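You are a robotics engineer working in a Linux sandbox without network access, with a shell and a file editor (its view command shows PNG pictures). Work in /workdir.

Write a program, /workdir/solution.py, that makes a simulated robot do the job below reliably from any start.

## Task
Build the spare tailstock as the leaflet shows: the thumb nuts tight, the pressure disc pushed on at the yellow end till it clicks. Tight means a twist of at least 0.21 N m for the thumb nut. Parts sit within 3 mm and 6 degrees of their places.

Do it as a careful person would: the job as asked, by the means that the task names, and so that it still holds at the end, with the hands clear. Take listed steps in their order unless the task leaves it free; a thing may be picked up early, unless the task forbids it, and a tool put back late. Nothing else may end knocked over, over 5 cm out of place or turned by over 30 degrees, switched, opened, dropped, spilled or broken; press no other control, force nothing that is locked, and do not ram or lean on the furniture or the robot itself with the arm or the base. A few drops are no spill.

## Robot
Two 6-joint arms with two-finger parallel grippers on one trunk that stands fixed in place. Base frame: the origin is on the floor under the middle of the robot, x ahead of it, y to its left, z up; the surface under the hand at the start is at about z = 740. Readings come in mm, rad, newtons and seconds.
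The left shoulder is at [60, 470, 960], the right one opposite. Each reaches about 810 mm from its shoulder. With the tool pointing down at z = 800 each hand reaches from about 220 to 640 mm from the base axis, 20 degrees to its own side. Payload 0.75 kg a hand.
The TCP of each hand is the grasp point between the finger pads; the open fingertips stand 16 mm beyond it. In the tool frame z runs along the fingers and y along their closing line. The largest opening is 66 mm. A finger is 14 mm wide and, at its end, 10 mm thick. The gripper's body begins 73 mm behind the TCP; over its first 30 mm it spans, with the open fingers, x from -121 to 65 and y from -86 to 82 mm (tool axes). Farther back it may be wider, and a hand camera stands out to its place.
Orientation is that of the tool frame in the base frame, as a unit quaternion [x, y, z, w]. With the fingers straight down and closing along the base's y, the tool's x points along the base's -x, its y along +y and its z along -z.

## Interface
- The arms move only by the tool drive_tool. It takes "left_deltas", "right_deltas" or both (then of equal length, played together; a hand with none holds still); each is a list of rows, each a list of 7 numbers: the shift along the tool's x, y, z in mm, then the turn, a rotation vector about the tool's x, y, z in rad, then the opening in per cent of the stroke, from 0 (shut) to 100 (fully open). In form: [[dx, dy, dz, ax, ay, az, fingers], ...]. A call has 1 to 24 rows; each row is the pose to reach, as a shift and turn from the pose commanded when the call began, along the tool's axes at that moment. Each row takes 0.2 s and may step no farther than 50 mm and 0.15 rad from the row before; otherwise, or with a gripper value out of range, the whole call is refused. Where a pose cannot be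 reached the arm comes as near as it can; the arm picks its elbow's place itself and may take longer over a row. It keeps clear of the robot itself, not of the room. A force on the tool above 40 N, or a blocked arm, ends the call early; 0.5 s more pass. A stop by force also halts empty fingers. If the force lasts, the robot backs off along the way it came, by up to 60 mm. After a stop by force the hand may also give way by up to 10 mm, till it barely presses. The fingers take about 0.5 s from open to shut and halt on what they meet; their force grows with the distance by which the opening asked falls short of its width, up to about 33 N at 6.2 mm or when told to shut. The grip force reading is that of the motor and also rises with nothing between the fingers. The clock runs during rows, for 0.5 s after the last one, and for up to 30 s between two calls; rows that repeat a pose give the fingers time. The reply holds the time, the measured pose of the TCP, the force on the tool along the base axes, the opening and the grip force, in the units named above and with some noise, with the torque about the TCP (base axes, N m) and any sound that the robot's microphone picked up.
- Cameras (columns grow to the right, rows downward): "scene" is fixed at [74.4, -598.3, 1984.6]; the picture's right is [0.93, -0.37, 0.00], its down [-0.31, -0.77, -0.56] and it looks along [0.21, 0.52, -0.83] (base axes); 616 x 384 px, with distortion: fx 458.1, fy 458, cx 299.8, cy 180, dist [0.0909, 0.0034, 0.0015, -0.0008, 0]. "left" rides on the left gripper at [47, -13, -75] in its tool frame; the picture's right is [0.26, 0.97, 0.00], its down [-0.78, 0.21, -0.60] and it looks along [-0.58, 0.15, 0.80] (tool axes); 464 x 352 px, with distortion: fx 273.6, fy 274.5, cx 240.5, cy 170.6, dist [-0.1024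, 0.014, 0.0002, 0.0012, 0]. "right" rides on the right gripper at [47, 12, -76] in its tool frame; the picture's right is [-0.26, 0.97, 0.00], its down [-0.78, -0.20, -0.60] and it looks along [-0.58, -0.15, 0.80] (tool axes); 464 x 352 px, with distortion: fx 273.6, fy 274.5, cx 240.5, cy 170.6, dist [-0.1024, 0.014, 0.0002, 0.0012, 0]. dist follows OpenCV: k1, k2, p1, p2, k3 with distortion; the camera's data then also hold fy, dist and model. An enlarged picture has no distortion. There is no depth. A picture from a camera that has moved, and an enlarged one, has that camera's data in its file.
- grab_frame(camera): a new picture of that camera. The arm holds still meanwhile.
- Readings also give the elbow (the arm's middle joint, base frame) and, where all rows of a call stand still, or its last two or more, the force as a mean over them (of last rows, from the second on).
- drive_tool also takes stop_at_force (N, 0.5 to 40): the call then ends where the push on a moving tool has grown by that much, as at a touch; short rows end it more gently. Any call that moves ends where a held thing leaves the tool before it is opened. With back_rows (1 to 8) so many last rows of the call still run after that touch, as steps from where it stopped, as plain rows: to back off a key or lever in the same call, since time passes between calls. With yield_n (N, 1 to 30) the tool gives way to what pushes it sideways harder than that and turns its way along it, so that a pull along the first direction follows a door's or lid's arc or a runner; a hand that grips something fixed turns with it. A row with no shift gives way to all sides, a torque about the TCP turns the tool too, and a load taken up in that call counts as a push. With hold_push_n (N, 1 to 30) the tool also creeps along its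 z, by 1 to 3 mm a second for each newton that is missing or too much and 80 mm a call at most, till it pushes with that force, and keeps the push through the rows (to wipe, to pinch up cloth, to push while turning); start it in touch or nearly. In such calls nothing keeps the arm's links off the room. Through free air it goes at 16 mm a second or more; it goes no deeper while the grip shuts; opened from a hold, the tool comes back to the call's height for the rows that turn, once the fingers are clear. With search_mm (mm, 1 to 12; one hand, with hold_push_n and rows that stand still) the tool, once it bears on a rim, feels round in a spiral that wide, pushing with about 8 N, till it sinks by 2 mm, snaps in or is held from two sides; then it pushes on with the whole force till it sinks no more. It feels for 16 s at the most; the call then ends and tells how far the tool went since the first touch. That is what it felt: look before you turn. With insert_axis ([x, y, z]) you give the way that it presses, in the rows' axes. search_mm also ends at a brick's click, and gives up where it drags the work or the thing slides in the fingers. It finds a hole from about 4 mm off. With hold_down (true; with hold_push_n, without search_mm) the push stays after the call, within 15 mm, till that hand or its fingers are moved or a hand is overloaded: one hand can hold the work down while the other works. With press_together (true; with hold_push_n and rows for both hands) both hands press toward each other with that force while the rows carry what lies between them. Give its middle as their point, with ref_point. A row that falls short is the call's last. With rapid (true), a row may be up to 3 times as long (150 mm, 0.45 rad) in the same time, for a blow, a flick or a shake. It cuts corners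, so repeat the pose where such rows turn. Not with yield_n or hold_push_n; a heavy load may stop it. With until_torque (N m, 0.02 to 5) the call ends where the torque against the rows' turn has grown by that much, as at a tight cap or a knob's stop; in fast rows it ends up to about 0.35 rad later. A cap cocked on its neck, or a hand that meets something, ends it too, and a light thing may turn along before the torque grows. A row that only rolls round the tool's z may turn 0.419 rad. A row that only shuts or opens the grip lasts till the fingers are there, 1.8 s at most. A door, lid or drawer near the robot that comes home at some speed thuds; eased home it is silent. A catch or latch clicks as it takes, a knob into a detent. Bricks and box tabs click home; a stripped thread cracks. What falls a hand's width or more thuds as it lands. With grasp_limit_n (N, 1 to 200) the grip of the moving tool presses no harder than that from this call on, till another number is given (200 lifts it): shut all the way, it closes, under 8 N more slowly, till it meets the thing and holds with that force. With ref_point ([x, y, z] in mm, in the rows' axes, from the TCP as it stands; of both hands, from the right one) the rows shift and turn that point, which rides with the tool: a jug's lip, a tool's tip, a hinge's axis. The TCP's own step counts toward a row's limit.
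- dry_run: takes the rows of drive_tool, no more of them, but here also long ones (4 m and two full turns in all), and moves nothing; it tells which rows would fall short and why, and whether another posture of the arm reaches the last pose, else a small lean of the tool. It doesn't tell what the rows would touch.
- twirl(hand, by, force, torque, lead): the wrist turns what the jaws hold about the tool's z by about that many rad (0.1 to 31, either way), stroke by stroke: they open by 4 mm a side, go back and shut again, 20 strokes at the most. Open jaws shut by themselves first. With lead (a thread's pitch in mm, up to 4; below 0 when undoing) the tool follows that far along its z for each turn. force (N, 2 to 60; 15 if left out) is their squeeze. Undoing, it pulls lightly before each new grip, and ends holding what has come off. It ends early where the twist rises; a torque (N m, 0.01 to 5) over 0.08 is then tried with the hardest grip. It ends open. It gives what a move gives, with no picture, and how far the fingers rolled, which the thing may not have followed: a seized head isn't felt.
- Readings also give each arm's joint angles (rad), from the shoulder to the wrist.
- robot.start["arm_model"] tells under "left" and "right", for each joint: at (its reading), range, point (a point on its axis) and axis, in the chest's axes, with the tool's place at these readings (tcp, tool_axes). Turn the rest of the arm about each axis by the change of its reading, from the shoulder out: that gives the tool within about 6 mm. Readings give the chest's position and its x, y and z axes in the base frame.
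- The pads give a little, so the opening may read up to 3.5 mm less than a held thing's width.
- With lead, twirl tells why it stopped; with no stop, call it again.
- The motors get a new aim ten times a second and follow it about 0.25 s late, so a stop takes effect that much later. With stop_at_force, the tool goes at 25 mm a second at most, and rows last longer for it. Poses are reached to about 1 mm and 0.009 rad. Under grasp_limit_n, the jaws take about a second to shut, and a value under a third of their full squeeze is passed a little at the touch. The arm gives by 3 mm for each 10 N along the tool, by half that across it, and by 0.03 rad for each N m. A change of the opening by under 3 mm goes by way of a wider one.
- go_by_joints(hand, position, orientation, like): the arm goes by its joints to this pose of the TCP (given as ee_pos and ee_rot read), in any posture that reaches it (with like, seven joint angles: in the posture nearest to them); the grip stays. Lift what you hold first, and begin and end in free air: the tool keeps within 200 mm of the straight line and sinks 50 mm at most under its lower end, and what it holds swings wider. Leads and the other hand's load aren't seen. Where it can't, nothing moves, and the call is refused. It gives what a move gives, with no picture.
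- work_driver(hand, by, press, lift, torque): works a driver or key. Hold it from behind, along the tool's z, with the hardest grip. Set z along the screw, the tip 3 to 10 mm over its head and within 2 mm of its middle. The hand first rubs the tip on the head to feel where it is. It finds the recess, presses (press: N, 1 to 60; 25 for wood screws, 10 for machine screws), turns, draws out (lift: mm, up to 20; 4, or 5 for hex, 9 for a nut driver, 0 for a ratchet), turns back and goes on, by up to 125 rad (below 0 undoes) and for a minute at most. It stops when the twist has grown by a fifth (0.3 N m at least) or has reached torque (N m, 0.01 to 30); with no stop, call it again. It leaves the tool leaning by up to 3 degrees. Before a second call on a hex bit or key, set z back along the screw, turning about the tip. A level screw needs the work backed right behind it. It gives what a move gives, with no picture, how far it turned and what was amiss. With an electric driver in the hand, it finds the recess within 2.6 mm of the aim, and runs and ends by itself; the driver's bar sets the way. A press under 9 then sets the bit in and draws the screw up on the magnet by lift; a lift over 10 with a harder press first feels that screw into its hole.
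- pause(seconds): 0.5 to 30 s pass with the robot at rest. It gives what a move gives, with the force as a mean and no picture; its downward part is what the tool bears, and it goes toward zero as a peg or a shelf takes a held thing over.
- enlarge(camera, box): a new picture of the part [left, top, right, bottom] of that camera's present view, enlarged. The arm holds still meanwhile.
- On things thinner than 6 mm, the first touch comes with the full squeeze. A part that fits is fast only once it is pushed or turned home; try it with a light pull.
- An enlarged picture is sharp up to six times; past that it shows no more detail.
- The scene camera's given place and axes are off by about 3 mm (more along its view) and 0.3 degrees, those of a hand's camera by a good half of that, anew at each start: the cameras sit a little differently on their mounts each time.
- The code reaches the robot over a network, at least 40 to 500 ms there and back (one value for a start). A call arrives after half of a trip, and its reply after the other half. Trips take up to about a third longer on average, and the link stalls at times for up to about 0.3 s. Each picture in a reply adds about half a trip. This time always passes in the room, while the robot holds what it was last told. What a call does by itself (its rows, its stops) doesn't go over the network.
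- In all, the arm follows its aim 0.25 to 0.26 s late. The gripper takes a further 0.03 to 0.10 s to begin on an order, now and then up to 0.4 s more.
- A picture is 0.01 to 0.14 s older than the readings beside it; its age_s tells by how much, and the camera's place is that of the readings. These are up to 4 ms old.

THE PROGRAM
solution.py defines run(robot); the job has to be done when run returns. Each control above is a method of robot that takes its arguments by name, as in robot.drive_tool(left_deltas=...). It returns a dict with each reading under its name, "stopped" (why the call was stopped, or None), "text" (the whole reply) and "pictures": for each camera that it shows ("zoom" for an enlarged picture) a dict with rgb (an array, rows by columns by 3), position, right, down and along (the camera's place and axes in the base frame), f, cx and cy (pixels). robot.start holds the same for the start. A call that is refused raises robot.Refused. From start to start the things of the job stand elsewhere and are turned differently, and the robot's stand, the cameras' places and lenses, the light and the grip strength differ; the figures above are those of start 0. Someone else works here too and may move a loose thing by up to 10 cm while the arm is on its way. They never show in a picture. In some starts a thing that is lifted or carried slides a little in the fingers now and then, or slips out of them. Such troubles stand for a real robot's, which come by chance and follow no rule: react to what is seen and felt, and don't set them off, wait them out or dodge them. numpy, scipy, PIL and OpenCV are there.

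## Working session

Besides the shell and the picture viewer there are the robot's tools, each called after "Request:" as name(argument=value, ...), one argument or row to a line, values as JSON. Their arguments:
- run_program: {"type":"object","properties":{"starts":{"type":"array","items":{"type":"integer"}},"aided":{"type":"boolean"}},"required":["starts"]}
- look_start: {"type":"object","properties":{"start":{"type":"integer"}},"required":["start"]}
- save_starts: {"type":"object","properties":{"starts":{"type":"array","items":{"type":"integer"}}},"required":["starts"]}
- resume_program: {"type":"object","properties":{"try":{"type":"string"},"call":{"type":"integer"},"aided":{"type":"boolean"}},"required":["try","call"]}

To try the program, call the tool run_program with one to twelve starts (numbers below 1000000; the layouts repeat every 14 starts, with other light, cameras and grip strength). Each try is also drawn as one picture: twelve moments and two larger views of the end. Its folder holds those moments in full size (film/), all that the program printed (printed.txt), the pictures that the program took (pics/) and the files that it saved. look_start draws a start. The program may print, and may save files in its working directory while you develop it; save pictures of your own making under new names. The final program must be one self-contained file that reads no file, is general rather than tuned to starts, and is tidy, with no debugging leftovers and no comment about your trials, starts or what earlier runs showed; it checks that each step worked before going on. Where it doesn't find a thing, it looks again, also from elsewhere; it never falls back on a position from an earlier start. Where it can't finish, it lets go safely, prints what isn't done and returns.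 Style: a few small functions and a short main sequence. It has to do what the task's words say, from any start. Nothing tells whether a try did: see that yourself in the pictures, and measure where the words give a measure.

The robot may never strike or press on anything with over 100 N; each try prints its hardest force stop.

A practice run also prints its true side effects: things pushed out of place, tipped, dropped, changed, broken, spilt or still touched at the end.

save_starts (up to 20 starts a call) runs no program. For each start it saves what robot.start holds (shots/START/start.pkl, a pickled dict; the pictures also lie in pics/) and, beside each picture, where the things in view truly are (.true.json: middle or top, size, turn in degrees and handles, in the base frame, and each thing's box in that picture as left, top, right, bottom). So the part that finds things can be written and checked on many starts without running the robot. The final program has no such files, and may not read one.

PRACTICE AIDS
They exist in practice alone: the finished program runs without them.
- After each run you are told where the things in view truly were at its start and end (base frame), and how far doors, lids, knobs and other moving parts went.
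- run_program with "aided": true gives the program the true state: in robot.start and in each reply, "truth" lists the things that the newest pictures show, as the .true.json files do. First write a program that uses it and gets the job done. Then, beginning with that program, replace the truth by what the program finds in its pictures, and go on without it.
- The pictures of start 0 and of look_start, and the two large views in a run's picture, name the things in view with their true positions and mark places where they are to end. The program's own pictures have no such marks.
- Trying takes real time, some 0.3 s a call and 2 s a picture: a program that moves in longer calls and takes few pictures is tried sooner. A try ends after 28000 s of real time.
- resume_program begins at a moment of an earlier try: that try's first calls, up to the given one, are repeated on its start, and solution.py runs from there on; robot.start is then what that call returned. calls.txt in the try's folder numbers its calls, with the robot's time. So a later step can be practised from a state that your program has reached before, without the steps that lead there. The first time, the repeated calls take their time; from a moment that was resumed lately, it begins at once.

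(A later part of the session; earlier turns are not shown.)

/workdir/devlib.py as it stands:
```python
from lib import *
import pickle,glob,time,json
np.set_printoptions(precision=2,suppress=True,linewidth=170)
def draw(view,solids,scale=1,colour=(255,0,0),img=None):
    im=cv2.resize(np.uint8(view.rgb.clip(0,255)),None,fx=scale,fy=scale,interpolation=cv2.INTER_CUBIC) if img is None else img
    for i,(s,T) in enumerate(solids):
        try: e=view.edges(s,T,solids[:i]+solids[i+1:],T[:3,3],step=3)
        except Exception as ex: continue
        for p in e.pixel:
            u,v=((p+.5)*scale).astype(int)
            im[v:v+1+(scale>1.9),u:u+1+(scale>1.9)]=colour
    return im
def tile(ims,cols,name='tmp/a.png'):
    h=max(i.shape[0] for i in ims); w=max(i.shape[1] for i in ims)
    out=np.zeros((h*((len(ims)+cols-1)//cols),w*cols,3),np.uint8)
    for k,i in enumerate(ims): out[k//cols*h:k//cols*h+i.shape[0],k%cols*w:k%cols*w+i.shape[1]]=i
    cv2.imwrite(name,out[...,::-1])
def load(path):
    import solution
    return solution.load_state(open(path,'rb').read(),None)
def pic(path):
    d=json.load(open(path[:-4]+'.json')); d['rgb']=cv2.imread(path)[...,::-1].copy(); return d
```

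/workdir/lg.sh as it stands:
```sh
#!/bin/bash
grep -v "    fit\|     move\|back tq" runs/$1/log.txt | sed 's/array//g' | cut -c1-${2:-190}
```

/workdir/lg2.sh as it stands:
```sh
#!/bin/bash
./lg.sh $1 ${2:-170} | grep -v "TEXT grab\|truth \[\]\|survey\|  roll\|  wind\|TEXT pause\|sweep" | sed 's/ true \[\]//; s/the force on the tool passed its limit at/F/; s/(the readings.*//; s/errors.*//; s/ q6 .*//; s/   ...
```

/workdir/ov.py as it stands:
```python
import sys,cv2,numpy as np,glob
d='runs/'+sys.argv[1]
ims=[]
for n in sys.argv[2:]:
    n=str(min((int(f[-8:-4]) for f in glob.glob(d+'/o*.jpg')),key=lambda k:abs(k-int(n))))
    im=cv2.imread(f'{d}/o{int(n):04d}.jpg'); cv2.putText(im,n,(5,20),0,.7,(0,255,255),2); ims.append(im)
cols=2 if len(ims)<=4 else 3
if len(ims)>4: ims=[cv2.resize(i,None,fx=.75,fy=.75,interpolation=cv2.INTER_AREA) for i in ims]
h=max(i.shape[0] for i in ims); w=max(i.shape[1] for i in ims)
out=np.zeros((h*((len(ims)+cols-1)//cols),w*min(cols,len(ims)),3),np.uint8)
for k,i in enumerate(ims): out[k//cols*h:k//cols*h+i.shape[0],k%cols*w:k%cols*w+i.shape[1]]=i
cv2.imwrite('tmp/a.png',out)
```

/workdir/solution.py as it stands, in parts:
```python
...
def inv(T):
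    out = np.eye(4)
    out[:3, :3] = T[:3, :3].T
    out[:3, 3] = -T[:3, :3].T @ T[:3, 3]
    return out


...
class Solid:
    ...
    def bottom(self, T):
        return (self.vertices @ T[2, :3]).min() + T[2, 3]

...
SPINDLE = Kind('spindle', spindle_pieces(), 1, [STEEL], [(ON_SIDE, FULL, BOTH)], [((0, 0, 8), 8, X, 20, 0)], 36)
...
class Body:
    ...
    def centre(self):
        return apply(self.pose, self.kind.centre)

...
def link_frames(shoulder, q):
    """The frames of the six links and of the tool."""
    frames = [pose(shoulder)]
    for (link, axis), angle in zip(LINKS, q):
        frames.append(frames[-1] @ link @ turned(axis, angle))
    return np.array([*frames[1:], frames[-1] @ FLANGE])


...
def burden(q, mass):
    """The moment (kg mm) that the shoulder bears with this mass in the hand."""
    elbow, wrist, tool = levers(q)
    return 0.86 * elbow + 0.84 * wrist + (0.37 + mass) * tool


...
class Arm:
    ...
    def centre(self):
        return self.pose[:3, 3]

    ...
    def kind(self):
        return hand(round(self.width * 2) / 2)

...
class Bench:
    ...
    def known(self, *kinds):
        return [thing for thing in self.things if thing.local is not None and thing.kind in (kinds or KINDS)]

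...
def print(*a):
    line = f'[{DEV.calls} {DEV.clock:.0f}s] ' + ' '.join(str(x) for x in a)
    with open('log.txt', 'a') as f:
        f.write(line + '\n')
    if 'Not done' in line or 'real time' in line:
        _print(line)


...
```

```bash
cd /workdir; for s in 0 2 3 4 5 6 7 8 10 11; do echo "#### $s stops: $(grep -c STOPPED runs/032_start$s/log.txt) | $(grep ===== runs/032_start$s/log.txt | sed 's/.*===== \([0-9]*\).*real \([0-9]*\).*/\1:\2/' | tr '\n' ' ')"; done; for s in 3 4 6 7; do echo "## $s"; ./lg2.sh 032_start$s 150 | grep -B2 STOPPED | head -12; done
```

```text
#### 0 stops: 0 | 0:130 1:228 
#### 2 stops: 26 | 0:110 1:389 2:456 3:795 4:880 5:1097 6:1206 7:1313 8:1516 9:1627 10:5549 11:5965 12:6549 13:7247 
#### 3 stops: 0 | 0:201 1:316 2:454 3:816 4:1749 5:1813 6:2440 7:2740 8:3152 
#### 4 stops: 0 | 0:102 1:166 2:328 3:692 4:859 5:923 6:1328 
#### 5 stops: 0 | 0:183 1:380 
#### 6 stops: 0 | 0:144 1:193 2:232 3:372 4:509 5:578 6:959 
#### 7 stops: 1 | 0:130 1:185 2:441 3:501 4:587 5:682 6:950 7:1148 8:1337 
#### 8 stops: 234 | 0:124 1:170 2:205 3:258 4:451 5:501 6:1139 7:1536 8:1867 9:2343 10:2567 
#### 10 stops: 0 | 0:131 1:322 
#### 11 stops: 8 | 0:128 1:176 2:212 3:359 4:431 5:485 6:1146 7:1582 8:2107 9:2428 10:2716 11:3413 12:3810 13:4262 
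## 3
## 4
## 6
## 7
[164 387s] take spindle left at [623. 242. 773.] tool z [ 0.45 -0.43 -0.78] cost 4.1 legs 1 w 20 relay None
[169 397s] taken True width 19.4 of 20
[171 401s] STOPPED drive_tool stopped in row 4 (left hand): F 40 N 
```

```bash
cd /workdir; sed -n '/^\[350 /,/^\[385 /p' runs/032_start11/log.txt | sed 's/array//g; s/  */ /g; s/dq.*shift/shift/' | grep -v TEXT | cut -c1-170 | head -50; echo; sed -n '/^\[169 /,/^\[176 /p' runs/032_start7/log.txt | sed 's/array//g; s/  */ /g; s/dq.*shift/shift/' | grep -v TEXT | cut -c1-170
```

```text
[350 1004s] taken True width 27.6 of 28
[351 1006s] move r 4 by [ 0. -0. 30.1] miss [ 0.4 0.6 -0.6] shift [-1.1 3.3 -7.1] F [5.5, 2.9, -3.4] R 544
[353 1015s] move r 15 by [-32.9 381.5 88.3] miss [-1.6 -1. -2.5] shift [-1. 4.6 -6.1] F [6.1, 13.3, -2.5] R 582
[354 1015s] fit plate 0.80/107 moved [ 0.77 -0.31 0.52] 0.1
[354 1015s] fit shell 0.00/0 moved [0. 0. 0.] 0.0
[354 1015s] fit cap* 0.76/220 moved [-0.48 0.03 0.13] 0.1
[355 1019s] move r 4 by [ 2.6 0.7 -18.8] miss [ 1.8 -1.9 -2.6] shift [-2.1 5. -5.1] F [-3.1, -8.9, -4.6] R 579
[356 1019s] fit plate 0.77/121 moved [-0.48 -0.66 -1.11] 0.1
[356 1019s] fit shell 0.00/0 moved [0. 0. 0.] 0.0
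[356 1019s] fit cap* 0.74/219 moved [ 0. -0.01 0.01] 0.0
[357 1022s] move r 2 by [-2.2 1.4 -8.6] miss [-1.7 2.4 2.4] shift [-0.6 3. -7.1] F [-3.4, -8.4, -3.3] R 578
[358 1024s] move r 4 by [ 1.7 -2.4 -2.4] miss [-0.9 0.8 -1.6] shift [-0.6 2.8 -6.4] F [-2.6, -7.4, -5.1] R 578
[359 1026s] move r 3 by [ 0.9 -0.8 -8.4] miss [ 0.1 -0.2 -0.4] shift [-0.6 2.8 -6.4] F [7.3, 15.0, -3.1] R 577
[360 1028s] move r 3 by [-0.1 0.2 -8.2] miss [ 1. -0.8 2. ] shift [-0.6 2.8 -6.4] F [3.3, 7.6, -2.8] R 577
[361 1030s] move r 3 by [ -1. 0.8 -14.3] miss [0.8 0.5 6.8] shift [-0.6 2.8 -6.4] F [6.0, 16.0, 0.9] R 576
[361 1030s] sweep 3.5 short [0.8 0.5 6.8]
[362 1036s] move r 21 by [-4.3 -0.5 -6.9] miss [ 2.6 -0.9 7.1] shift [-0.6 2.8 -6.4] F [-4.7, -13.1, -2.5] R 575
[363 1038s] move r 2 by [ 0.9 0.9 -7.1] miss [0.7 0.1 7.5] shift [-0.6 2.8 -6.4] F [2.3, 7.4, -0.5] R 576
[363 1038s] sweep 5 short [0.7 0.1 7.5]
[364 1042s] STOPPED drive_tool stopped in row 16 (right hand): the force on the tool passed its limit at 40 N (the readings are from after the stop); the commanded pose i
[364 1042s] move r 21 by [-5.7 -0.1 -7.5] miss [6. 0.5 7.3] shift [-0.6 2.8 -6.4] F [0.4, 2.8, 2.7] R 574
[365 1044s] move r 2 by [-1. -0.5 -7.3] miss [1.4 0.2 7.5] shift [-0.6 2.8 -6.4] F [-10.9, -25.9, -3.3] R 576
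[366 1046s] STOPPED drive_tool stopped in row 5 (right hand): the force on the tool passed its limit at 40 N (the readings are from after the stop); the commanded pose is
[366 1046s] move r 5 by [-0. 0. 29.4] miss [ -0.3 0. -26. ] shift [-0.6 2.8 -6.4] F [-1.4, -3.6, -1.6] R 577
[367 1048s] move r 5 by [-0. -0. 26.] miss [ 3.9 5.6 20.2] shift [-0.6 2.8 -6.4] F [-2.9, -5.3, -0.2] R 578
[369 1051s] move r 1 by [-3.3 -3.3 -3.6] miss [ 0.8 -1.8 2.3] shift [-1.1 3.5 -6.9] F [-5.9, -12.7, -4.6] R 581
[370 1051s] fit plate 0.80/102 moved [ 0.35 -0.22 0.05] 0.1
[370 1051s] fit shell 0.00/0 moved [0. 0. 0.] 0.0
[370 1051s] fit cap* 0.75/220 moved [-0.16 -0.03 -0.08] 0.1
[371 1055s] move r 3 by [ -0.2 1.4 -17.2] miss [-0.1 -0.3 3.5] shift [-0.9 4.2 -9. ] F [-7.3, -14.0, -3.5] R 579
[372 1055s] fit plate 0.79/116 moved [-0.12 0.28 -0.26] 0.1
[372 1055s] fit shell 0.00/0 moved [0. 0. 0.] 0.0
[372 1055s] fit cap* 0.74/220 moved [ 0.03 -0.01 -0. ] 0.1
[373 1058s] move r 4 by [ -0.2 0.7 -19.8] miss [ 0.2 0.4 -2.5] shift [-1. 3.8 -8. ] F [3.3, 10.2, -3.0] R 578
[374 1060s] move r 2 by [-0.2 -0.4 -7.5] miss [-0.5 0.2 0.6] shift [-1. 3.8 -8. ] F [-6.9, -13.7, -3.1] R 577
[375 1062s] move r 3 by [ 0.5 -0.2 -9.2] miss [1.3 0.2 1.5] shift [-1. 3.8 -8. ] F [6.3, 13.1, -2.4] R 576
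[376 1064s] move r 2 by [ -1.3 -0.2 -13.8] miss [ 0.7 -0.7 7. ] shift [-1. 3.8 -8. ] F [-3.0, -5.5, -0.4] R 576
[376 1064s] sweep 3.5 short [ 0.7 -0.7 6.9]
[377 1068s] STOPPED drive_tool stopped in row 16 (right hand): the force on the tool passed its limit at 40 N (the readings are from after the stop); the commanded pose i
[377 1068s] move r 21 by [-4.2 0.7 -7. ] miss [4.3 0.3 6.4] shift [-1. 3.8 -8. ] F [-5.9, -11.1, 0.9] R 574
[378 1070s] move r 1 by [-0.8 -0.3 -6.3] miss [ 1.5 -0.4 6.1] shift [-1. 3.8 -8. ] F [-13.5, -27.8, -2.9] R 576
[378 1070s] sweep 5 short [ 1.5 -0.4 6.1]
[379 1072s] STOPPED drive_tool stopped in row 3 (right hand): the force on the tool passed its limit at 40 N (the readings are from after the stop); the commanded pose is
[379 1072s] move r 21 by [-6.5 0.4 -6.1] miss [6. 0.4 6.8] shift [-1. 3.8 -8. ] F [-0.5, -1.6, 1.8] R 574
[380 1074s] STOPPED drive_tool stopped in row 3 (right hand): the force on the tool passed its limit at 40 N (the readings are from after the stop); the commanded pose is
[380 1074s] move r 1 by [-1. -0.4 -6.8] miss [2. 0.2 7.4] shift [-1. 3.8 -8. ] F [-2.6, -5.5, -0.2] R 576
[381 1076s] move r 5 by [-0. 0. 29.5] miss [-0.7 1. -4.7] shift [-1. 3.8 -8. ] F [5.5, 12.7, -6.6] R 581
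[382 1078s] move r 2 by [ 0. -0. 22.9] miss [-0. 3.7 10.1] shift [ -1. 2.6 -13.6] F [9.5, 20.1, 0.0] R 582
[384 1081s] move r 1 by [ 1. -1.1 -3.2] miss [-0.5 -3.2 -8. ] shift [-0.6 5.7 -6.5] F [3.7, 6.9, -1.8] R 581
[385 1081s] fit plate 0.79/116 moved [-0.16 -1.05 -1.14] 0.2

[169 397s] taken True width 19.4 of 20
[170 399s] move l 4 by [-0.2 -0.2 29.8] miss [-0.1 -0.4 1.3] shift [-0.8 3.1 -6. ] F [4.7, -0.5, -6.9] R 488
[171 401s] STOPPED drive_tool stopped in row 4 (left hand): the force on the tool passed its limit at 40 N (the readings are from after the stop); the commanded pose is n
[171 401s] move l 16 by [-178.5 -50.9 39.3] miss [164.2 53.9 -43.8] shift [-0.8 3.1 -6. ] F [-12.3, 2.4, -2.4] R 428
[172 403s] move l 2 by [-0.1 -0.1 36. ] miss [ 5.4 2.1 14.2] shift [ -2.8 0.4 -14.9] F [6.1, -2.8, -6.1] R 487
[174 408s] move l 13 by [-163.9 -56.1 -3.8] miss [-2.6 -0.4 -9.6] shift [-1.2 0.9 -6.6] F [1.8, -0.4, -5.9] R 428
[175 408s] fit plate 0.82/148 moved [-0.98 -0.03 0.17] 0.1
[175 408s] fit shell 0.72/60 moved [ 0.29 -0.2 0.13] 0.2
[175 408s] fit shell 0.00/0 moved [0. 0. 0.] 0.0
[175 408s] fit spindle* 0.57/174 moved [0.07 0.07 1.27] 0.6
[175 408s] fit spindle* 0.57/176 moved [0.03 0.27 0.78] 1.4
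[175 408s] fit spindle* 0.57/178 moved [0.25 0.07 1.94] 1.3
[176 412s] move l 3 by [ 2. 0.1 -12.1] miss [-1.1 0. -3.5] shift [-1.9 2.3 -5.2] F [-0.9, 1.0, -8.5] R 426
```

```bash
cd /workdir; ./lg2.sh 032_start2 150 | sed -n '/===== 9/,/===== 10/p' | grep -v "confirm\|TEXT\|STOPPED" | sed 's/truth.*/truth/' | head -60
```

```text
[366 865s] ===== 9 a thumb nut real 1627 
[368 885s] inspect nut right [ 408. -163. 754.] -> [(([ 408.3, -162.4, 753.5]), 1.0)]
[368 885s] take nut right at [ 408. -162. 754.] tool z [ 0.56 -0.1 -0.82] cost 8.1 legs 2 w 27.2 relay [330. 160. 740.]
[373 909s] taken True width 25.9 of 27.2
[386 955s] inspect nut left [332. 160. 754.] -> [(([331.7, 160.1, 753.5]), 1.0)]
[386 955s] take nut left at [332. 160. 754.] tool z [-0.16 -0.06 -0.98] cost 4.3 legs 1 w 27.2 relay None
[391 972s] taken True width 26.2 of 27.2
[431 1063s] mounted False [ 0.4 0.13 18.76 -0.3 -0.21 0.4 ] tool [-1.53 1.17 50.29]
[440 1086s] inspect nut left [333. 158. 754.] -> [(([332.7, 160.4, 753.5]), 1.0)]
[440 1086s] take nut left at [333. 160. 754.] tool z [-0.17 -0.04 -0.98] cost 4.3 legs 1 w 27.2 relay None
[445 1104s] taken True width 26.8 of 27.2
[446 1106s] INJECT nut near [422. 92. 882.]
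[447 1110s] SLIPPED nut from [334. 162. 802.] at [431. 84. 893.] w 40.8 rows 27
[450 1113s] truth
[454 1117s] search [431. 84. 740.] [('nut', (([468., 198., 752.]), 0.3))]
[460 1163s] inspect nut right [ 273. -228. 754.] -> [(([ 266.3, -227.1, 753.5]), 1.0)]
[460 1163s] take nut right at [ 266. -227. 753.] tool z [-0.48 0.15 -0.87] cost 8.0 legs 2 w 27.2 relay [330. 160. 740.]
[465 1200s] taken True width 26.5 of 27.2
[479 1241s] inspect nut left [331. 160. 754.] -> [(([332.3, 160.5, 753.5]), 1.0)]
[479 1241s] take nut left at [332. 161. 754.] tool z [ 0.17 0. -0.98] cost 4.3 legs 1 w 27.2 relay None
[484 1267s] taken True width 26.3 of 27.2
[508 1315s] SLIPPED nut from [481. 48. 860.] at [483. 47. 876.] w 0.0 rows 6
[511 1318s] truth
[516 1322s] search [483. 47. 740.] [('nut', (([482., 48., 833.]), 1.0))]
[519 1341s] inspect nut left [482. 48. 833.] -> [(([483.2, 48.2, 833.7]), 1.0)]
[519 1341s] take nut left at [483. 48. 834.] tool z [ 0.15 -0.14 -0.98] cost 4.4 legs 1 w 27.2 relay None
[521 1360s] taken False width 38.1 of 27.2
[525 1368s] inspect nut left [483. 48. 834.] -> []
[567 1560s] search [483. 48. 834.] [('nut', (([234., 432., 752.]), 0.3))]
[569 1579s] inspect nut left [234. 432. 752.] -> []
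[611 1765s] search [234. 432. 752.] [('nut', (([510., 146., 754.]), 1.0))]
[613 1789s] inspect nut left [510. 146. 754.] -> []
[666 2018s] search [510. 146. 754.] [('nut', (([485., 50., 831.]), 1.0))]
[672 2039s] inspect nut left [485. 50. 831.] -> []
[734 2305s] search [485. 50. 831.] [('nut', (([510., 146., 754.]), 1.0))]
[737 2335s] inspect nut left [510. 146. 754.] -> []
[793 2563s] search [510. 146. 754.] [('nut', None)]
[798 2598s] inspect nut right [ 280. -334. 754.] -> [(([ 280.3, -334.2, 753.5]), 1.0)]
[798 2598s] take nut right at [ 280. -334. 753.] tool z [-0.46 0.19 -0.87] cost 8.0 legs 2 w 27.2 relay [330. 160. 740.]
[804 2631s] taken True width 26.8 of 27.2
[805 2633s] INJECT nut near [ 293. -327. 827.]
[806 2635s] SLIPPED nut from [ 286. -334. 802.] at [ 320. -306. 835.] w 40.8 rows 29
[809 2638s] truth
[852 2806s] search [ 320. -306. 740.] [('nut', (([ 280., -333., 754.]), 1.0)), ('nut', None)]
[857 2839s] inspect nut right [ 311. -285. 763.] -> [(([ 310.8, -286.1, 762.6]), 1.0)]
[857 2839s] take nut right at [ 311. -286. 763.] tool z [-0.49 0.11 -0.87] cost 8.0 legs 2 w 27.2 relay [330. 160. 740.]
[862 2866s] taken True width 27.0 of 27.2
[876 2904s] inspect nut left [331. 163. 754.] -> [(([330. , 161.6, 753.5]), 1.0)]
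[876 2904s] take nut left at [330. 162. 754.] tool z [ 0.17 0.01 -0.98] cost 4.4 legs 1 w 27.2 relay None
[882 2928s] taken True width 26.7 of 27.2
[920 2990s] mounted False [ 8.02 -6.47 22.45 -4.43 -5.42 0.03] tool [ 7.37 -5.98 32.88]
[935 3015s] inspect nut left [332. 166. 754.] -> [(([306.8, 158.9, 753.6]), 0.0)]
[941 3052s] inspect nut right [ 280. -333. 753.] -> [(([ 279.5, -334. , 753.5]), 1.0)]
[941 3052s] take nut right at [ 279. -334. 753.] tool z [-0.09 -0.02 -1. ] cost 8.2 legs 2 w 27.2 relay [300. 0. 740.]
[946 3083s] taken True width 26.4 of 27.2
[959 3117s] inspect nut left [301. 2. 754.] -> [(([297.8, 1.7, 753.5]), 1.0)]
[959 3117s] take nut left at [298. 2. 754.] tool z [-0.08 -0.15 -0.98] cost 4.4 legs 1 w 27.2 relay None
[965 3143s] taken True width 26.8 of 27.2
[993 3202s] mounted True [-0.06 -0.07 7.92 -0.15 -0.26 -0.14] tool [ 1.27 -1.08 18.35]
[1063 3327s] SEATED tighten True [ 0.19 -0.22 1.36 0.13 -0.7 -0.11] tool [-7.31 9.41 43.93]
```

```bash
cd /workdir; f(){ sed -n "/^\[$2 /,/^\[$3 /p" runs/$1/log.txt | sed 's/array//g; s/  */ /g; s/dq.*shift[^F]*//' | grep -v "TEXT" | cut -c1-150; }; f 032_start2 391 412 | head -44; echo ...; f 032_start2 488 508 | head -44; grep -A3 "take spindle" logs/0{28,29,30,31}*.txt | grep -c "take spindle"; for l in logs/0{28,29,30,31}*.txt; do sed -n '/take spindle/,/=====/p' $l | grep STOPPED | cut -c1-80 | sed "s|^|$l |"; done
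```

```text
[391 972s] taken True width 26.2 of 27.2
[392 974s] move l 4 by [ 0. -0.2 30.1] miss [ 1.1 -0.6 0.3] F [-1.0, 0.1, -2.7] R 428
[394 981s] move l 24 by [ 145.3 -111.4 87.4] miss [ 0.6 0.4 -4.5] F [3.9, -2.0, -1.9] R 574
[395 981s] fit plate 0.81/57 moved [ 0.67 0.89 -0.5 ] 0.1
[395 981s] fit nut* 0.76/92 moved [-0.08 0.22 0.36] 0.2
[396 983s] move l 3 by [ 0.3 1. -17.9] miss [-0.6 0.7 0.9] F [11.1, -12.4, 0.1] R 569
[397 983s] fit plate 0.80/53 moved [ 0.06 0.16 -0.35] 0.0
[397 983s] fit nut* 0.74/91 moved [ 0.08 -0.03 0.03] 0.2
[398 986s] move l 3 by [ 0.6 -0.7 -11.2] miss [-1. 1.1 1. ] F [-9.1, 10.7, -4.1] R 568
[399 988s] move l 4 by [ 1. -1.1 -1. ] miss [-0.7 0.9 0.4] F [-2.5, 3.2, -2.8] R 568
[400 989s] move l 3 by [ 0.8 -0.9 -10.4] miss [ 0.2 -0.6 5.5] F [5.3, -7.0, 5.1] R 566
[400 989s] sweep 3.5 short [ 0.2 -0.6 5.4]
[401 994s] move l 21 by [-3.7 0.7 -5.5] miss [ 2.9 -0.6 5.8] F [-4.8, 4.9, -6.4] R 564
[402 996s] move l 2 by [ 0.5 0.6 -5.8] miss [ 0.8 -0.2 5.4] F [6.0, -5.6, 2.2] R 566
[402 996s] sweep 5 short [ 0.9 -0.1 5.3]
[403 1001s] move l 21 by [-5.8 0.2 -5.4] miss [ 4.3 -0.2 7.7] F [3.3, -1.4, -1.8] R 563
[404 1003s] move l 2 by [ 0.7 0.2 -7.7] miss [ 0.3 -0.3 5. ] F [-1.2, 0.3, 1.0] R 566
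[405 1004s] move l 2 by [-0.3 0.3 -5.8] miss [ 0.8 -0.7 7.9] F [-18.6, 18.2, -2.9] R 566
[405 1004s] sweep 3.5 short [ 0.8 -0.7 7.9]
[406 1010s] move l 21 by [-4.3 0.7 -7.9] miss [ 3.9 -0.3 6.3] F [4.4, -4.0, -0.6] R 564
[407 1011s] move l 2 by [-0.4 0.3 -6.3] miss [ 1.6 -1. 10.4] F [-15.9, 14.9, -2.3] R 566
[407 1011s] sweep 5 short [ 1.6 -0.9 10.3]
[408 1016s] move l 21 by [ -6.6 1. -10.4] miss [ 4.8 -0.4 7.3] F [-1.6, 3.6, -1.5] R 563
[409 1018s] move l 2 by [ 0.2 0.4 -7.3] miss [ 0.6 -0.7 6.4] F [-15.6, 14.2, -3.1] R 566
[410 1019s] move l 2 by [ 0. 0. 10.5] miss [ 1.4 0.4 -0.7] F [1.8, -1.8, -2.8] R 569
[411 1021s] move l 2 by [-2.1 0.2 10.7] miss [ 0.5 -1.9 1.7] F [13.2, -11.5, 1.5] R 571
[412 1021s] fit plate 0.82/54 moved [-0.66 0.48 -0.74] 0.2
...
[488 1275s] move l 4 by [ 4. -0.4 -19.3] miss [ 0.9 -1.2 3. ] F [1.7, -1.9, -2.6] R 571
[489 1275s] fit plate 0.82/54 moved [ 0.03 0.34 -0.62] 0.1
[489 1275s] fit nut* 0.70/93 moved [-0.2 0.12 0.25] 0.1
[489 1275s] fit nut* 0.72/92 moved [-0.23 0.14 0.45] 0.2
[490 1278s] move l 3 by [ -0.6 1.1 -14.1] miss [0.1 0.3 0.7] F [-10.7, 9.8, -4.4] R 571
[491 1280s] move l 3 by [ -0.1 -0.3 -10.7] miss [ 0.1 -1.4 5. ] F [-3.8, 2.2, 1.4] R 569
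[492 1281s] move l 2 by [-0.1 1.4 -5.9] miss [ 0.1 -1.3 6.1] F [-5.2, 4.3, 3.4] R 569
[492 1281s] sweep 3.5 short [ 0.2 -1.3 6.1]
[493 1286s] move l 21 by [-3.6 1.4 -6.2] miss [ 3.5 -1.3 5.9] F [13.2, -11.4, 4.1] R 566
[494 1288s] move l 2 by [ 0. 1.3 -5.9] miss [ 0.3 -1.3 6. ] F [0.4, -1.3, 1.5] R 569
[495 1288s] fit plate 0.81/38 moved [ 0.28 -0.6 0.25] 0.1
[495 1288s] fit nut* 0.60/89 moved [-0.66 0.42 0.55] 0.5
[495 1288s] fit nut* 0.60/90 moved [-1. 0.61 0.9 ] 0.7
[495 1288s] fit nut* 0.63/89 moved [-0.99 0.64 0.97] 0.7
[496 1290s] move l 2 by [ 0. 0. 10.6] miss [-0.2 0. -0.9] F [1.1, -1.6, -1.6] R 570
[497 1292s] move l 2 by [ 0.4 0.5 10.9] miss [-0.2 0.3 -2.9] F [11.6, -12.3, -0.6] R 572
[498 1292s] fit plate 0.82/51 moved [-0.59 0.33 -0.64] 0.1
[498 1292s] fit nut* 0.74/91 moved [ 0.33 -0.18 -0.72] 0.2
[499 1294s] move l 3 by [ -0.4 0. -13.1] miss [-0.2 -0.3 1. ] F [-10.8, 10.4, -4.4] R 570
[500 1296s] move l 3 by [ 0.2 0.3 -11. ] miss [ 0.6 -0.9 5.9] F [-11.4, 10.7, -1.2] R 569
[500 1296s] sweep 3.5 short [ 0.6 -0.8 5.8]
[501 1301s] move l 21 by [-4.1 0.9 -6. ] miss [ 4.2 -0.5 6. ] F [3.0, -0.3, -1.7] R 566
[502 1303s] move l 2 by [-0.7 0.5 -6. ] miss [ 0.7 -1.2 5.8] F [-13.9, 13.6, -3.7] R 569
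[502 1303s] sweep 5 short [ 0.7 -1.2 5.7]
[503 1308s] move l 21 by [-5.7 1.2 -5.8] miss [ 6.2 -0.4 5.6] F [12.0, -9.2, -0.6] R 565
[504 1310s] move l 2 by [-1.2 0.4 -5.6] miss [ 1.2 -0.8 5. ] F [-15.9, 15.1, -4.5] R 569
[505 1311s] move l 2 by [-1.2 0.8 -5.9] miss [ 0.9 -1. 5.8] F [-16.0, 15.6, -4.0] R 568
[506 1311s] fit plate 0.83/37 moved [-0.11 0.03 -0.5 ] 0.1
[506 1311s] fit nut* 0.63/88 moved [-1.12 0.68 -0.08] 0.1
[506 1311s] fit nut* 0.64/90 moved [-1.45 0.92 0.21] 0.3
[506 1311s] fit nut* 0.63/89 moved [-1.38 0.92 0.19] 0.3
[507 1314s] move l 2 by [-0. 0. 10.5] miss [-1. 1. -3.7] F [14.5, -14.5, 3.5] R 572
[508 1315s] STOPPED drive_tool stopped in row 5 (left hand): the held thing left the tool; the commanded pose is now the measured one
4grep: logs/028*.txt: No such file or directory
grep: logs/029*.txt: No such file or directory
grep: logs/030*.txt: No such file or directory
sed: can't read logs/028*.txt: No such file or directory
sed: can't read logs/029*.txt: No such file or directory
sed: can't read logs/030*.txt: No such file or directory
```

```bash
cd /workdir; ./lg2.sh 032_start11 150 | sed -n '/===== 5/,/===== 9/p' | grep "=====\|mounted\|SEATED\|take "; f(){ sed -n "/^\[$2 /,/^\[$3 /p" runs/$1/log.txt | sed 's/array//g; s/  */ /g; s/dq.*shift[^F]*//' | grep -v "TEXT" | cut -c1-150; }; f 032_start11 400 420 | head -30; ls logs runs | head -40 | tr '\n' ' '; for l in runs/0{30,31}*/log.txt; do echo -n "$l: "; grep -c "STOPPED.*force" $l; done
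```

```text
[141 340s] ===== 5 an upper shell real 485 
[147 362s] take shell right at [ 407. -287. 750.] tool z [ 0.03 -0.42 -0.91] cost 5.2 legs 1 w 34.3 relay None
[194 500s] mounted False [ 0.3 -0.31 25.45 -0.52 0.17 0.37] tool [ 0.4 -4.35 26.08]
[204 523s] take shell right at [ 407. -284. 750.] tool z [ 0.03 -0.42 -0.91] cost 5.6 legs 1 w 34.3 relay None
[223 586s] take shell right at [ 492. -200. 750.] tool z [ 0.04 0.42 -0.91] cost 5.7 legs 1 w 34.3 relay None
[242 647s] take shell right at [ 499. -180. 751.] tool z [ 0.03 0.42 -0.91] cost 5.8 legs 1 w 34.3 relay None
[257 688s] mounted True [ 0.14 0.91 1.6 0.27 -0.17 -0.06] tool [ 0.19 -3.12 3.07]
[260 694s] SEATED leave True [-0.23 0.9 1.73 0.47 -0.14 -0.15] tool [ -2.48 -11.85 52.42]
[260 694s] ===== 6 an upper shell real 1146 
[265 730s] take shell right at [ 414. -129. 759.] tool z [ 0.71 0.03 -0.71] cost 14.9 legs 2 w 46 relay [300. 60. 761.]
[301 861s] take shell left at [297. 63. 750.] tool z [ 0. 0. -1.] cost 3.5 legs 1 w 34.3 relay None
[319 903s] mounted True [ 0.46 -0.46 0.3 -0.39 -0.16 0.06] tool [ 0.4 -0.68 2.97]
[322 909s] SEATED leave True [ 0.14 -0.41 0.17 -0.44 -0.33 0.26] tool [ 1.25 -1.04 49.6 ]
[322 909s] ===== 7 a cap real 1582 
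[326 928s] take cap right at [ 476. -386. 759.] tool z [ 0. 0. -1.] cost 6.8 legs 2 w 28 relay [411. -86. 749.]
[345 980s] take cap right at [ 463. -333. 759.] tool z [-0.41 -0.49 -0.77] cost 6.0 legs 1 w 28 relay None
[401 1122s] mounted False [ 3.27 7.97 46.06 1.34 -0.23 -0.47] tool [-0.6 7.19 76.17]
[413 1150s] take cap right at [ 465. -332. 759.] tool z [-0.41 -0.49 -0.77] cost 6.0 legs 1 w 28 relay None
[434 1217s] mounted True [ 0.23 1.13 1.9 0.26 0.11 -0.07] tool [-4.27 0.89 33.62]
[437 1223s] SEATED leave True [-0.02 1. 1.43 0.25 0.33 0.03] tool [-20.29 -0.69 73.82]
[437 1223s] ===== 8 a cap real 2107 
[442 1244s] take cap right at [ 641. -110. 759.] tool z [ 0.28 0.45 -0.85] cost 10.9 legs 2 w 28 relay [ 400. -100. 740.]
[461 1306s] take cap right at [ 608. -114. 759.] tool z [ 0.18 0.54 -0.82] cost 8.3 legs 2 w 28 relay [ 400. -100. 740.]
[483 1377s] take cap left at [ 385. -110. 759.] tool z [ 0.2 -0.37 -0.91] cost 4.2 legs 1 w 28 relay None
[499 1419s] mounted True [-0.6 0.84 0.52 -0.13 0.06 0.17] tool [-2.68 0.93 33.58]
[502 1425s] SEATED leave True [-0.36 0.63 0.92 0.03 0.82 0.28] tool [-13.41 2.59 79.93]
[502 1425s] ===== 9 a thumb nut real 2428 
[400 1120s] STOPPED drive_tool stopped in row 5 (right hand): the force on the tool passed its limit at 40 N (the readings are from after the stop); t
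[400 1120s] move r 5 by [-0. -0. 29.6] miss [ -0.9 0.1 -23.6] F [-2.7, -5.7, -0.6] R 579
[401 1122s] move r 4 by [-0. -0. 23.6] miss [ 2.3 6.1 12.6] F [0.0, -2.7, -3.3] R 581
[401 1122s] mounted False [ 3.27 7.97 46.06 1.34 -0.23 -0.47] tool [-0.6 7.19 76.17] q6 -1.76 w 27.6 F [0.0, -2.7, -3.3] [0.25, 0.04, 0.1]
[402 1124s] move r 1 by [ 0. -0. 5.9] miss [ 1.1 4.3 13.2] F [7.7, 16.4, 0.5] R 585
[405 1134s] move r 15 by [ 28.1 -389.6 -104.4] miss [ 0.6 -3.1 -8.5] F [11.2, 5.8, -2.8] R 543
[406 1134s] fit cap* 0.73/252 moved [0.31 0.39 0.14] 1.1
[407 1136s] move r 1 by [-0.5 3.3 -3.6] miss [-0.7 -1.4 0.5] F [-5.5, -2.9, -2.7] R 547
[408 1138s] move r 4 by [ 0.7 1.4 -10.5] miss [1.5 1.1 3.5] F [-6.0, -3.9, 1.2] R 547
[410 1142s] move r 4 by [ 9.9 12.2 42.2] miss [-2. 0.6 -5.6] F [1.0, 1.6, -2.7] R 561
[411 1150s] move r 5 by [ -5.6 -11.5 18.5] miss [2.5 3.3 3.3] F [-4.0, -1.2, -1.2] R 548
[412 1150s] fit cap 0.69/151 moved [0.17 0.11 0.52] 0.0
[413 1150s] fit cap 0.70/252 moved [-0.56 0.33 -0.09] 0.1
[413 1150s] fit cap 0.69/252 moved [-0.63 0.32 -0.08] 0.1
[413 1150s] fit cap 0.70/250 moved [-0.64 0.34 -0.12] 0.2
[413 1150s] confirm True cap [ 465. -332. 759.] [ 465. -332. 759.] [-0. 0. 1.] true [([ 467., -333., 759.])]
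[413 1150s] inspect cap right [ 465. -333. 759.] -> [(([ 464.9, -331.9, 758.8]), 1.0)]
[413 1150s] take cap right at [ 465. -332. 759.] tool z [-0.41 -0.49 -0.77] cost 6.0 legs 1 w 28 relay None
[414 1170s] move r 2 by [ 1.5 3.2 -34.9] miss [ 0.2 1.4 -1.5] F [4.9, 3.2, -1.7] R 554
[415 1170s] fit cap 0.70/250 moved [ 0.55 -1.13 0.61] 0.2
[415 1170s] fit cap 0.70/250 moved [ 0.56 -1.11 0.63] 0.2
[415 1170s] fit cap 0.72/241 moved [ 0.54 -1.06 0.81] 0.3
[416 1173s] move r 2 by [-1.8 -5.2 -7.2] miss [ 0.7 -1.7 -1.5] F [14.2, 7.0, -3.1] R 551
[417 1175s] move r 3 by [ -3.8 -2. -11.6] miss [-0.5 -0.6 0. ] F [11.5, 6.7, -2.2] R 548
[418 1177s] taken True width 27.7 of 28
[419 1179s] move r 4 by [ 0. -0. 30.1] miss [-1. -0.9 0.8] F [8.7, 4.4, -2.6] R 545
[421 1187s] move r 15 by [-34.1 381.5 86.7] miss [-0.5 0. 0.5] F [-2.1, -5.3, -3.0] R 582
[422 1187s] fit plate 0.81/103 moved [ 0.68 -1.03 -0.32] 0.1
[422 1187s] fit shell 0.00/0 moved [0. 0. 0.] 0.0
[422 1187s] fit cap* 0.76/214 moved [-0.52 0. 0.64] 0.2
logs: 031_start210.txt 031_start215.txt 031_start221.txt 031_start222.txt 031_start224.txt 031_start4.txt 031_start6.txt 031_start8.txt 032_start0.txt 032_start10.txt 032_start11.txt 032_start12.txt 032_start13.txt 032_start2.txt 032_start3.txt 032_start4.txt 032_start5.txt 032_start6.txt 032_start7.txt 032_start8.txt  runs: 001_start0 003_start4 004_start3 005_start3 006_start0 006_start1 006_start2 006_start3 006_start4 006_start5 006_start6 007_start10 007_start11 007_start12 007_start13 007_start7 007_start8 runs/030*/log.txt: runs/031_start210/log.txt: 0
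runs/031_start215/log.txt: 0
runs/031_start221/log.txt: 0
runs/031_start222/log.txt: 0
runs/031_start224/log.txt: 0
runs/031_start4/log.txt: 0
runs/031_start6/log.txt: 0
runs/031_start8/log.txt: 0grep: runs/030*/log.txt: No such file or directory
```

```bash
cd /workdir; f(){ sed -n "/^\[$2 /,/^\[$3 /p" runs/$1/log.txt | sed 's/array//g; s/  */ /g; s/dq.*shift[^F]*//' | grep -v "TEXT" | cut -c1-150; }; f 032_start6 190 206 | head -50; grep -h "SEATED leave" logs/03*.txt | sed 's/\[ */[/g' | awk '{gsub(/[\[\]]/," "); print $8}' | sort -n | awk '{a[NR]=$1} END{for(i=1;i<=20;i++) printf "%s ", a[int(NR*i/20)]; print NR}'; python3 ov.py 032_start6 195 202 205 205
```

```text
[190 473s] move l 27 by [ 27.7 161.2 70.9] miss [-0. -2. 4.3] F [-8.9, 11.7, -3.0] R 548
[191 473s] fit plate 0.78/91 moved [0.04 0.29 0.04] 0.1
[191 473s] fit block 0.69/124 moved [-0.62 -0.51 0.37] 0.2
[191 473s] fit shell* 0.77/175 moved [-0. 0.31 0.22] 0.2
[192 477s] move l 5 by [ -1. 0.9 -25.3] miss [-1.8 -0.5 -6.1] F [5.8, -7.8, -3.5] R 545
[193 477s] fit plate 0.77/108 moved [0.17 0.4 0.68] 0.1
[193 477s] fit block 0.73/142 moved [-0.44 0.01 0.29] 0.1
[193 477s] fit shell* 0.75/174 moved [0.01 0. 0.08] 0.3
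[194 479s] move l 1 by [ 1.6 0.9 -3.2] miss [-0.6 0.5 0. ] F [9.0, -11.7, -3.7] R 543
[195 481s] move l 3 by [ 0.6 -0.5 -10. ] miss [-1.8 0.2 3. ] F [-4.6, 6.0, -2.2] R 542
[196 483s] move l 4 by [ 1.8 -0.2 -13. ] miss [ 0.5 -0.6 5.3] F [4.3, -6.7, -1.5] R 541
[196 483s] sweep 3.5 short [ 0.5 -0.6 5.3]
[197 489s] move l 21 by [-4. 0.6 -5.3] miss [2.6 1.1 3.6] F [-6.1, 9.9, -3.9] R 539
[198 490s] move l 1 by [ 0.9 -1.1 -3.6] miss [-0. 0. 6.1] F [-8.5, 11.5, -3.6] R 541
[198 490s] sweep 5 short [-0. 0.1 6.1]
[199 495s] move l 21 by [-5. -0. -6.1] miss [4.2 1.6 2.1] F [-5.9, 9.8, -3.9] R 538
[200 497s] move l 1 by [ 0.8 -1.6 -2.1] miss [-0.8 0.3 1.9] F [7.2, -7.6, -0.1] R 541
[201 498s] move l 1 by [ 0.8 -0.3 -4.4] miss [ 0.3 -0.3 5.8] F [-11.3, 14.2, -1.9] R 541
[202 498s] fit plate 0.79/91 moved [ 0.32 -0.61 0.05] 0.1
[202 498s] fit block 0.74/149 moved [-0.18 0.72 0.12] 0.2
[202 498s] fit shell* 0.74/176 moved [ 0.04 -0.15 0.05] 0.3
[202 498s] mounted True [-0.03 -0.44 2.35 -0.45 -0.09 -0.14] tool [-0.09 -3. 3.67] q6 -2.49 w 34.7 F [-11.3, 14.2, -1.9] [-0.23, -0.2, -0.04]
[204 504s] move l 4 by [ 0.1 -5.7 44.8] miss [ 0.4 -0.9 7. ] F [3.8, -5.6, 0.0] R 551
[205 504s] fit plate 0.79/103 moved [ 0.23 -0.82 0.09] 0.2
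[205 504s] fit block 0.74/134 moved [-0.16 0.99 -0.32] 0.1
[205 504s] fit shell 0.78/132 moved [-0.11 -0.55 -0.41] 0.2
[205 504s] SEATED leave True [-0.14 -0.99 1.99 -0.33 -0.08 0.03] tool [-0.24 -8.98 55.4 ] q6 -2.47 w 42.1 F [3.8, -5.6, 0.0] [0.23, 0.3, 0.08]
[205 504s] ===== 6 an upper shell real 959 errors [ 0.3 -0.3 0.1 -0.3 -1.2 -1.9] [ 0.3 -0.2 -0.2 0.5 -2. 1.3]
[207 520s] move l 32 by [-284.6 673. 51.2] miss [ 0.8 0.7 -4.9] F [-1.1, -1.1, -2.8] R 339
[210 534s] move r 31 by [ 316.6 502. -105.6] miss [-1.8 0.7 1.1] F [-2.3, -1.8, -0.9] R 532
[211 534s] fit shell 0.76/117 moved [0.14 0.15 0.43] 0.1
[212 534s] fit shell 0.72/336 moved [-0.31 -0.23 0.66] 0.1
[212 534s] confirm True shell [ 597. -190. 750.] [ 596. -190. 750.] [-0. 0. -1.] true []
[212 534s] inspect shell right [ 587. -185. 750.] -> [(([ 596.2, -189.8, 750.4]), -1.0)]
[214 554s] move r 38 by [ -7.6 -12.2 1.4] miss [-1.1 -0.4 -0.8] F [-3.0, -1.3, -0.4] R 534
[215 554s] fit shell 0.78/126 moved [-0.22 -0.23 -0.13] 0.1
[216 554s] fit shell 0.64/377 moved [-1.47 -0.45 0.26] 0.1
[216 554s] fit shell 0.64/377 moved [-1.53 -0.49 0.12] 0.1
[216 554s] fit shell 0.64/380 moved [-1.52 -0.5 0.14] 0.3
[216 554s] confirm True shell [ 597. -189. 750.] [ 596. -189. 750.] [-0. -0. -1.] true []
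[216 554s] inspect shell right [ 596. -190. 750.] -> [(([ 596. , -189.1, 750.4]), -1.0)]
[216 554s] take shell right at [ 596. -189. 750.] tool z [ 0.24 0.08 -0.97] cost 7.9 legs 2 w 37.2 relay [300. -30. 761.]
[217 570s] move r 2 by [ 16.2 6.2 -33.5] miss [-1.4 0.5 0.2] F [-6.7, -2.7, -1.1] R 549
[218 570s] fit shell 0.64/362 moved [1.04 0.54 1.74] 0.2
[218 570s] fit shell 0.63/357 moved [1.29 0.55 1.31] 0.3
[218 570s] fit shell 0.68/360 moved [1.39 0.57 1.22] 1.0
[219 573s] move r 2 by [ 4.1 0.6 -8.8] miss [ 0.8 -1. 3.7] F [-12.1, -6.0, -1.1] R 554
[220 575s] move r 3 by [ 0.8 1.6 -17.7] miss [2.1 1.5 1.9] F [-14.9, -8.4, 1.3] R 556
[221 577s] taken True width 36.9 of 37.2
[222 579s] move r 4 by [-0. -0. 30.] miss [-0.2 0.5 -4.2] F [3.2, 2.1, -1.9] R 558
-0.92 -0.6 -0.34 -0.2 -0.1 0.09 0.17 0.23 0.36 0.43 0.48 0.57 0.66 0.8 0.88 0.99 1.13 1.3 1.49 2.09 99
```

View /workdir/tmp/a.png

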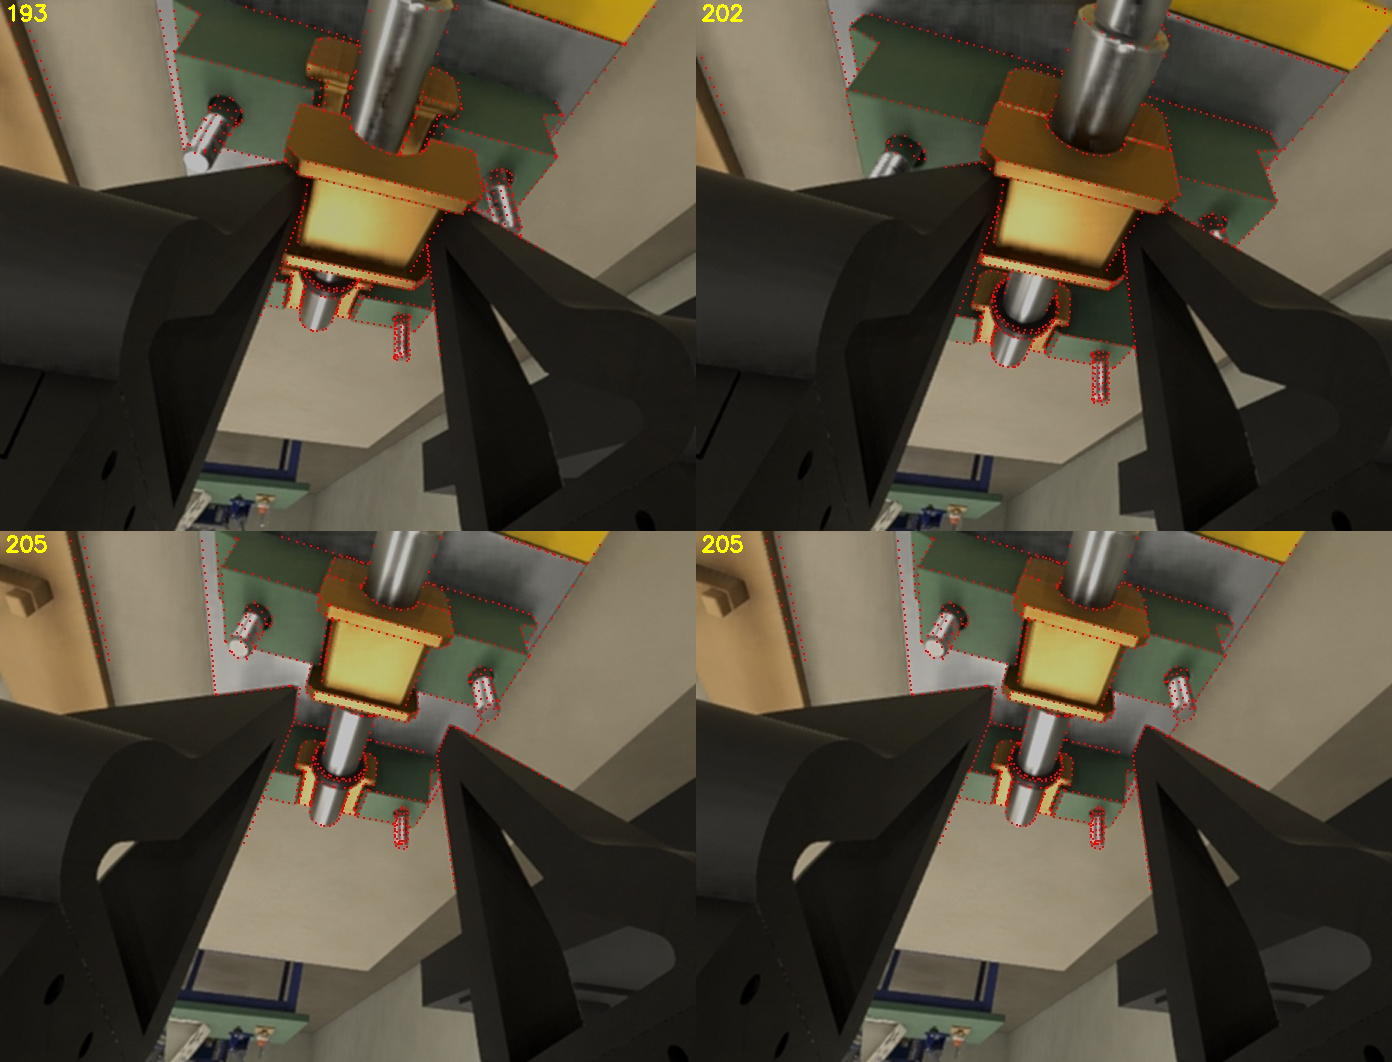

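```bash
cd /workdir; export OMP_NUM_THREADS=1 OPENBLAS_NUM_THREADS=1; cat > t41.py <<'E'
from devlib import *
import solution as S
f=open('runs/032_start7/moves.pkl','rb'); M=[]
try:
    while 1: M.append(pickle.load(f))
except EOFError: pass
b=load('runs/032_start7/s0175.state'); arm=b.arms[0]
b0=load(sorted(g for g in glob.glob('runs/032_start7/s016*.state'))[-1])
for t in b0.known(): print(t.kind.name,t.centre.round())
loc=inv(arm.pose)@arm.held.pose
for m in M:
    if m['call'] in (171,174):
        print(m['call'],m['cmd0'][:3,3].round())
        for q in [m['q0'],*m['path'][:8],m['q']]:
            T=S.link_frames(arm.shoulder,q+arm.error)[-1]; print(T[:3,3].round(),T[:3,2],(T@loc)[:3,2],round(S.SPINDLE.bottom(T@loc)),q, round(S.burden(q,.48)))
E
python3 t41.py; grep -n "^17[0-2]" runs/032_start7/calls.txt | cut -c1-300; python3 ov.py 032_start7 164 167
```

```text
plate [440. 204. 781.]
spindle rest [622. 197. 744.]
nut board [341. -74. 749.]
block [441. 156. 776.]
block [440. 256. 776.]
cap [520.  37. 759.]
cap [ 636. -225.  759.]
shell [442. 256. 783.]
shell [441. 155. 783.]
shell [ 503. -113.  750.]
shell [ 432. -147.  750.]
disc [627.  79. 777.]
spindle [623. 242. 773.]
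nut [ 426. -213.  754.]
nut [417.  10. 754.]
nut [496. -49. 754.]
nut [295. -53. 754.]
171 [631. 253. 837.]
[619. 251. 810.] [ 0.45 -0.43 -0.79] [ 0.01  1.   -0.  ] 789 [-0.27  0.74  1.46 -0.79  0.44 -1.11] 1134
[619. 251. 828.] [ 0.45 -0.43 -0.79] [ 0.01  1.   -0.  ] 807 [-0.27  0.7   1.45 -0.74  0.47 -1.17] 1128
[619. 251. 846.] [ 0.45 -0.43 -0.79] [ 0.01  1.   -0.  ] 825 [-0.27  0.67  1.45 -0.69  0.5  -1.22] 1123
[589. 251. 856.] [ 0.45 -0.43 -0.79] [ 0.01  1.   -0.  ] 835 [-0.29  0.57  1.59 -0.74  0.45 -1.18] 1057
[559. 251. 865.] [ 0.45 -0.43 -0.79] [ 0.01  1.   -0.  ] 844 [-0.31  0.48  1.73 -0.78  0.41 -1.15] 992
[529. 251. 882.] [ 0.45 -0.43 -0.79] [ 0.01  1.   -0.  ] 860 [-0.33  0.37  1.84 -0.77  0.39 -1.17] 923
[500. 251. 885.] [ 0.45 -0.43 -0.79] [ 0.01  1.   -0.  ] 863 [-0.36  0.29  1.96 -0.82  0.35 -1.14] 859
[494. 237. 886.] [ 0.39 -0.47 -0.79] [ 0.02  1.   -0.04] 863 [-0.37  0.3   1.93 -0.84  0.42 -1.16] 868
[487. 225. 887.] [ 0.34 -0.5  -0.8 ] [ 0.04  1.   -0.08] 863 [-0.38  0.32  1.9  -0.83  0.49 -1.21] 876
[605. 254. 806.] [ 0.39 -0.41 -0.82] [0.02 1.   0.02] 784 [-0.27  0.72  1.47 -0.7   0.49 -1.2 ] 1117
174 [614. 255. 896.]
[605. 257. 854.] [ 0.4  -0.41 -0.82] [0.01 1.   0.02] 832 [-0.27  0.63  1.47 -0.61  0.57 -1.3 ] 1098
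[605. 257. 874.] [ 0.4  -0.41 -0.82] [0.01 1.   0.02] 852 [-0.27  0.6   1.45 -0.58  0.61 -1.35] 1092
[605. 257. 894.] [ 0.4  -0.41 -0.82] [0.01 1.   0.02] 872 [-0.27  0.57  1.43 -0.54  0.65 -1.39] 1086
[570. 257. 894.] [ 0.4  -0.41 -0.82] [0.01 1.   0.02] 872 [-0.29  0.47  1.61 -0.58  0.58 -1.36] 1011
[535. 257. 894.] [ 0.4  -0.41 -0.82] [0.01 1.   0.02] 872 [-0.31  0.37  1.76 -0.62  0.51 -1.33] 936
[500. 257. 894.] [ 0.4  -0.41 -0.82] [0.01 1.   0.02] 872 [-0.34  0.28  1.91 -0.65  0.46 -1.3 ] 862
[490. 241. 899.] [ 0.32 -0.44 -0.84] [ 0.02  1.   -0.01] 877 [-0.36  0.29  1.86 -0.63  0.56 -1.4 ] 868
[478. 228. 905.] [ 0.24 -0.45 -0.86] [ 0.02  1.   -0.03] 881 [-0.38  0.3   1.81 -0.6   0.67 -1.5 ] 873
[466. 216. 911.] [ 0.16 -0.45 -0.88] [ 0.01  1.   -0.03] 887 [-0.41  0.3   1.76 -0.57  0.78 -1.59] 877
[438. 200. 840.] [-0.   -0.42 -0.91] [-0.    1.    0.01] 818 [-0.45  0.45  1.77 -0.6   0.8  -1.65] 909
170:170 399.1 s drive_tool
171:171 400.9 s drive_tool
172:172 402.7 s drive_tool
```

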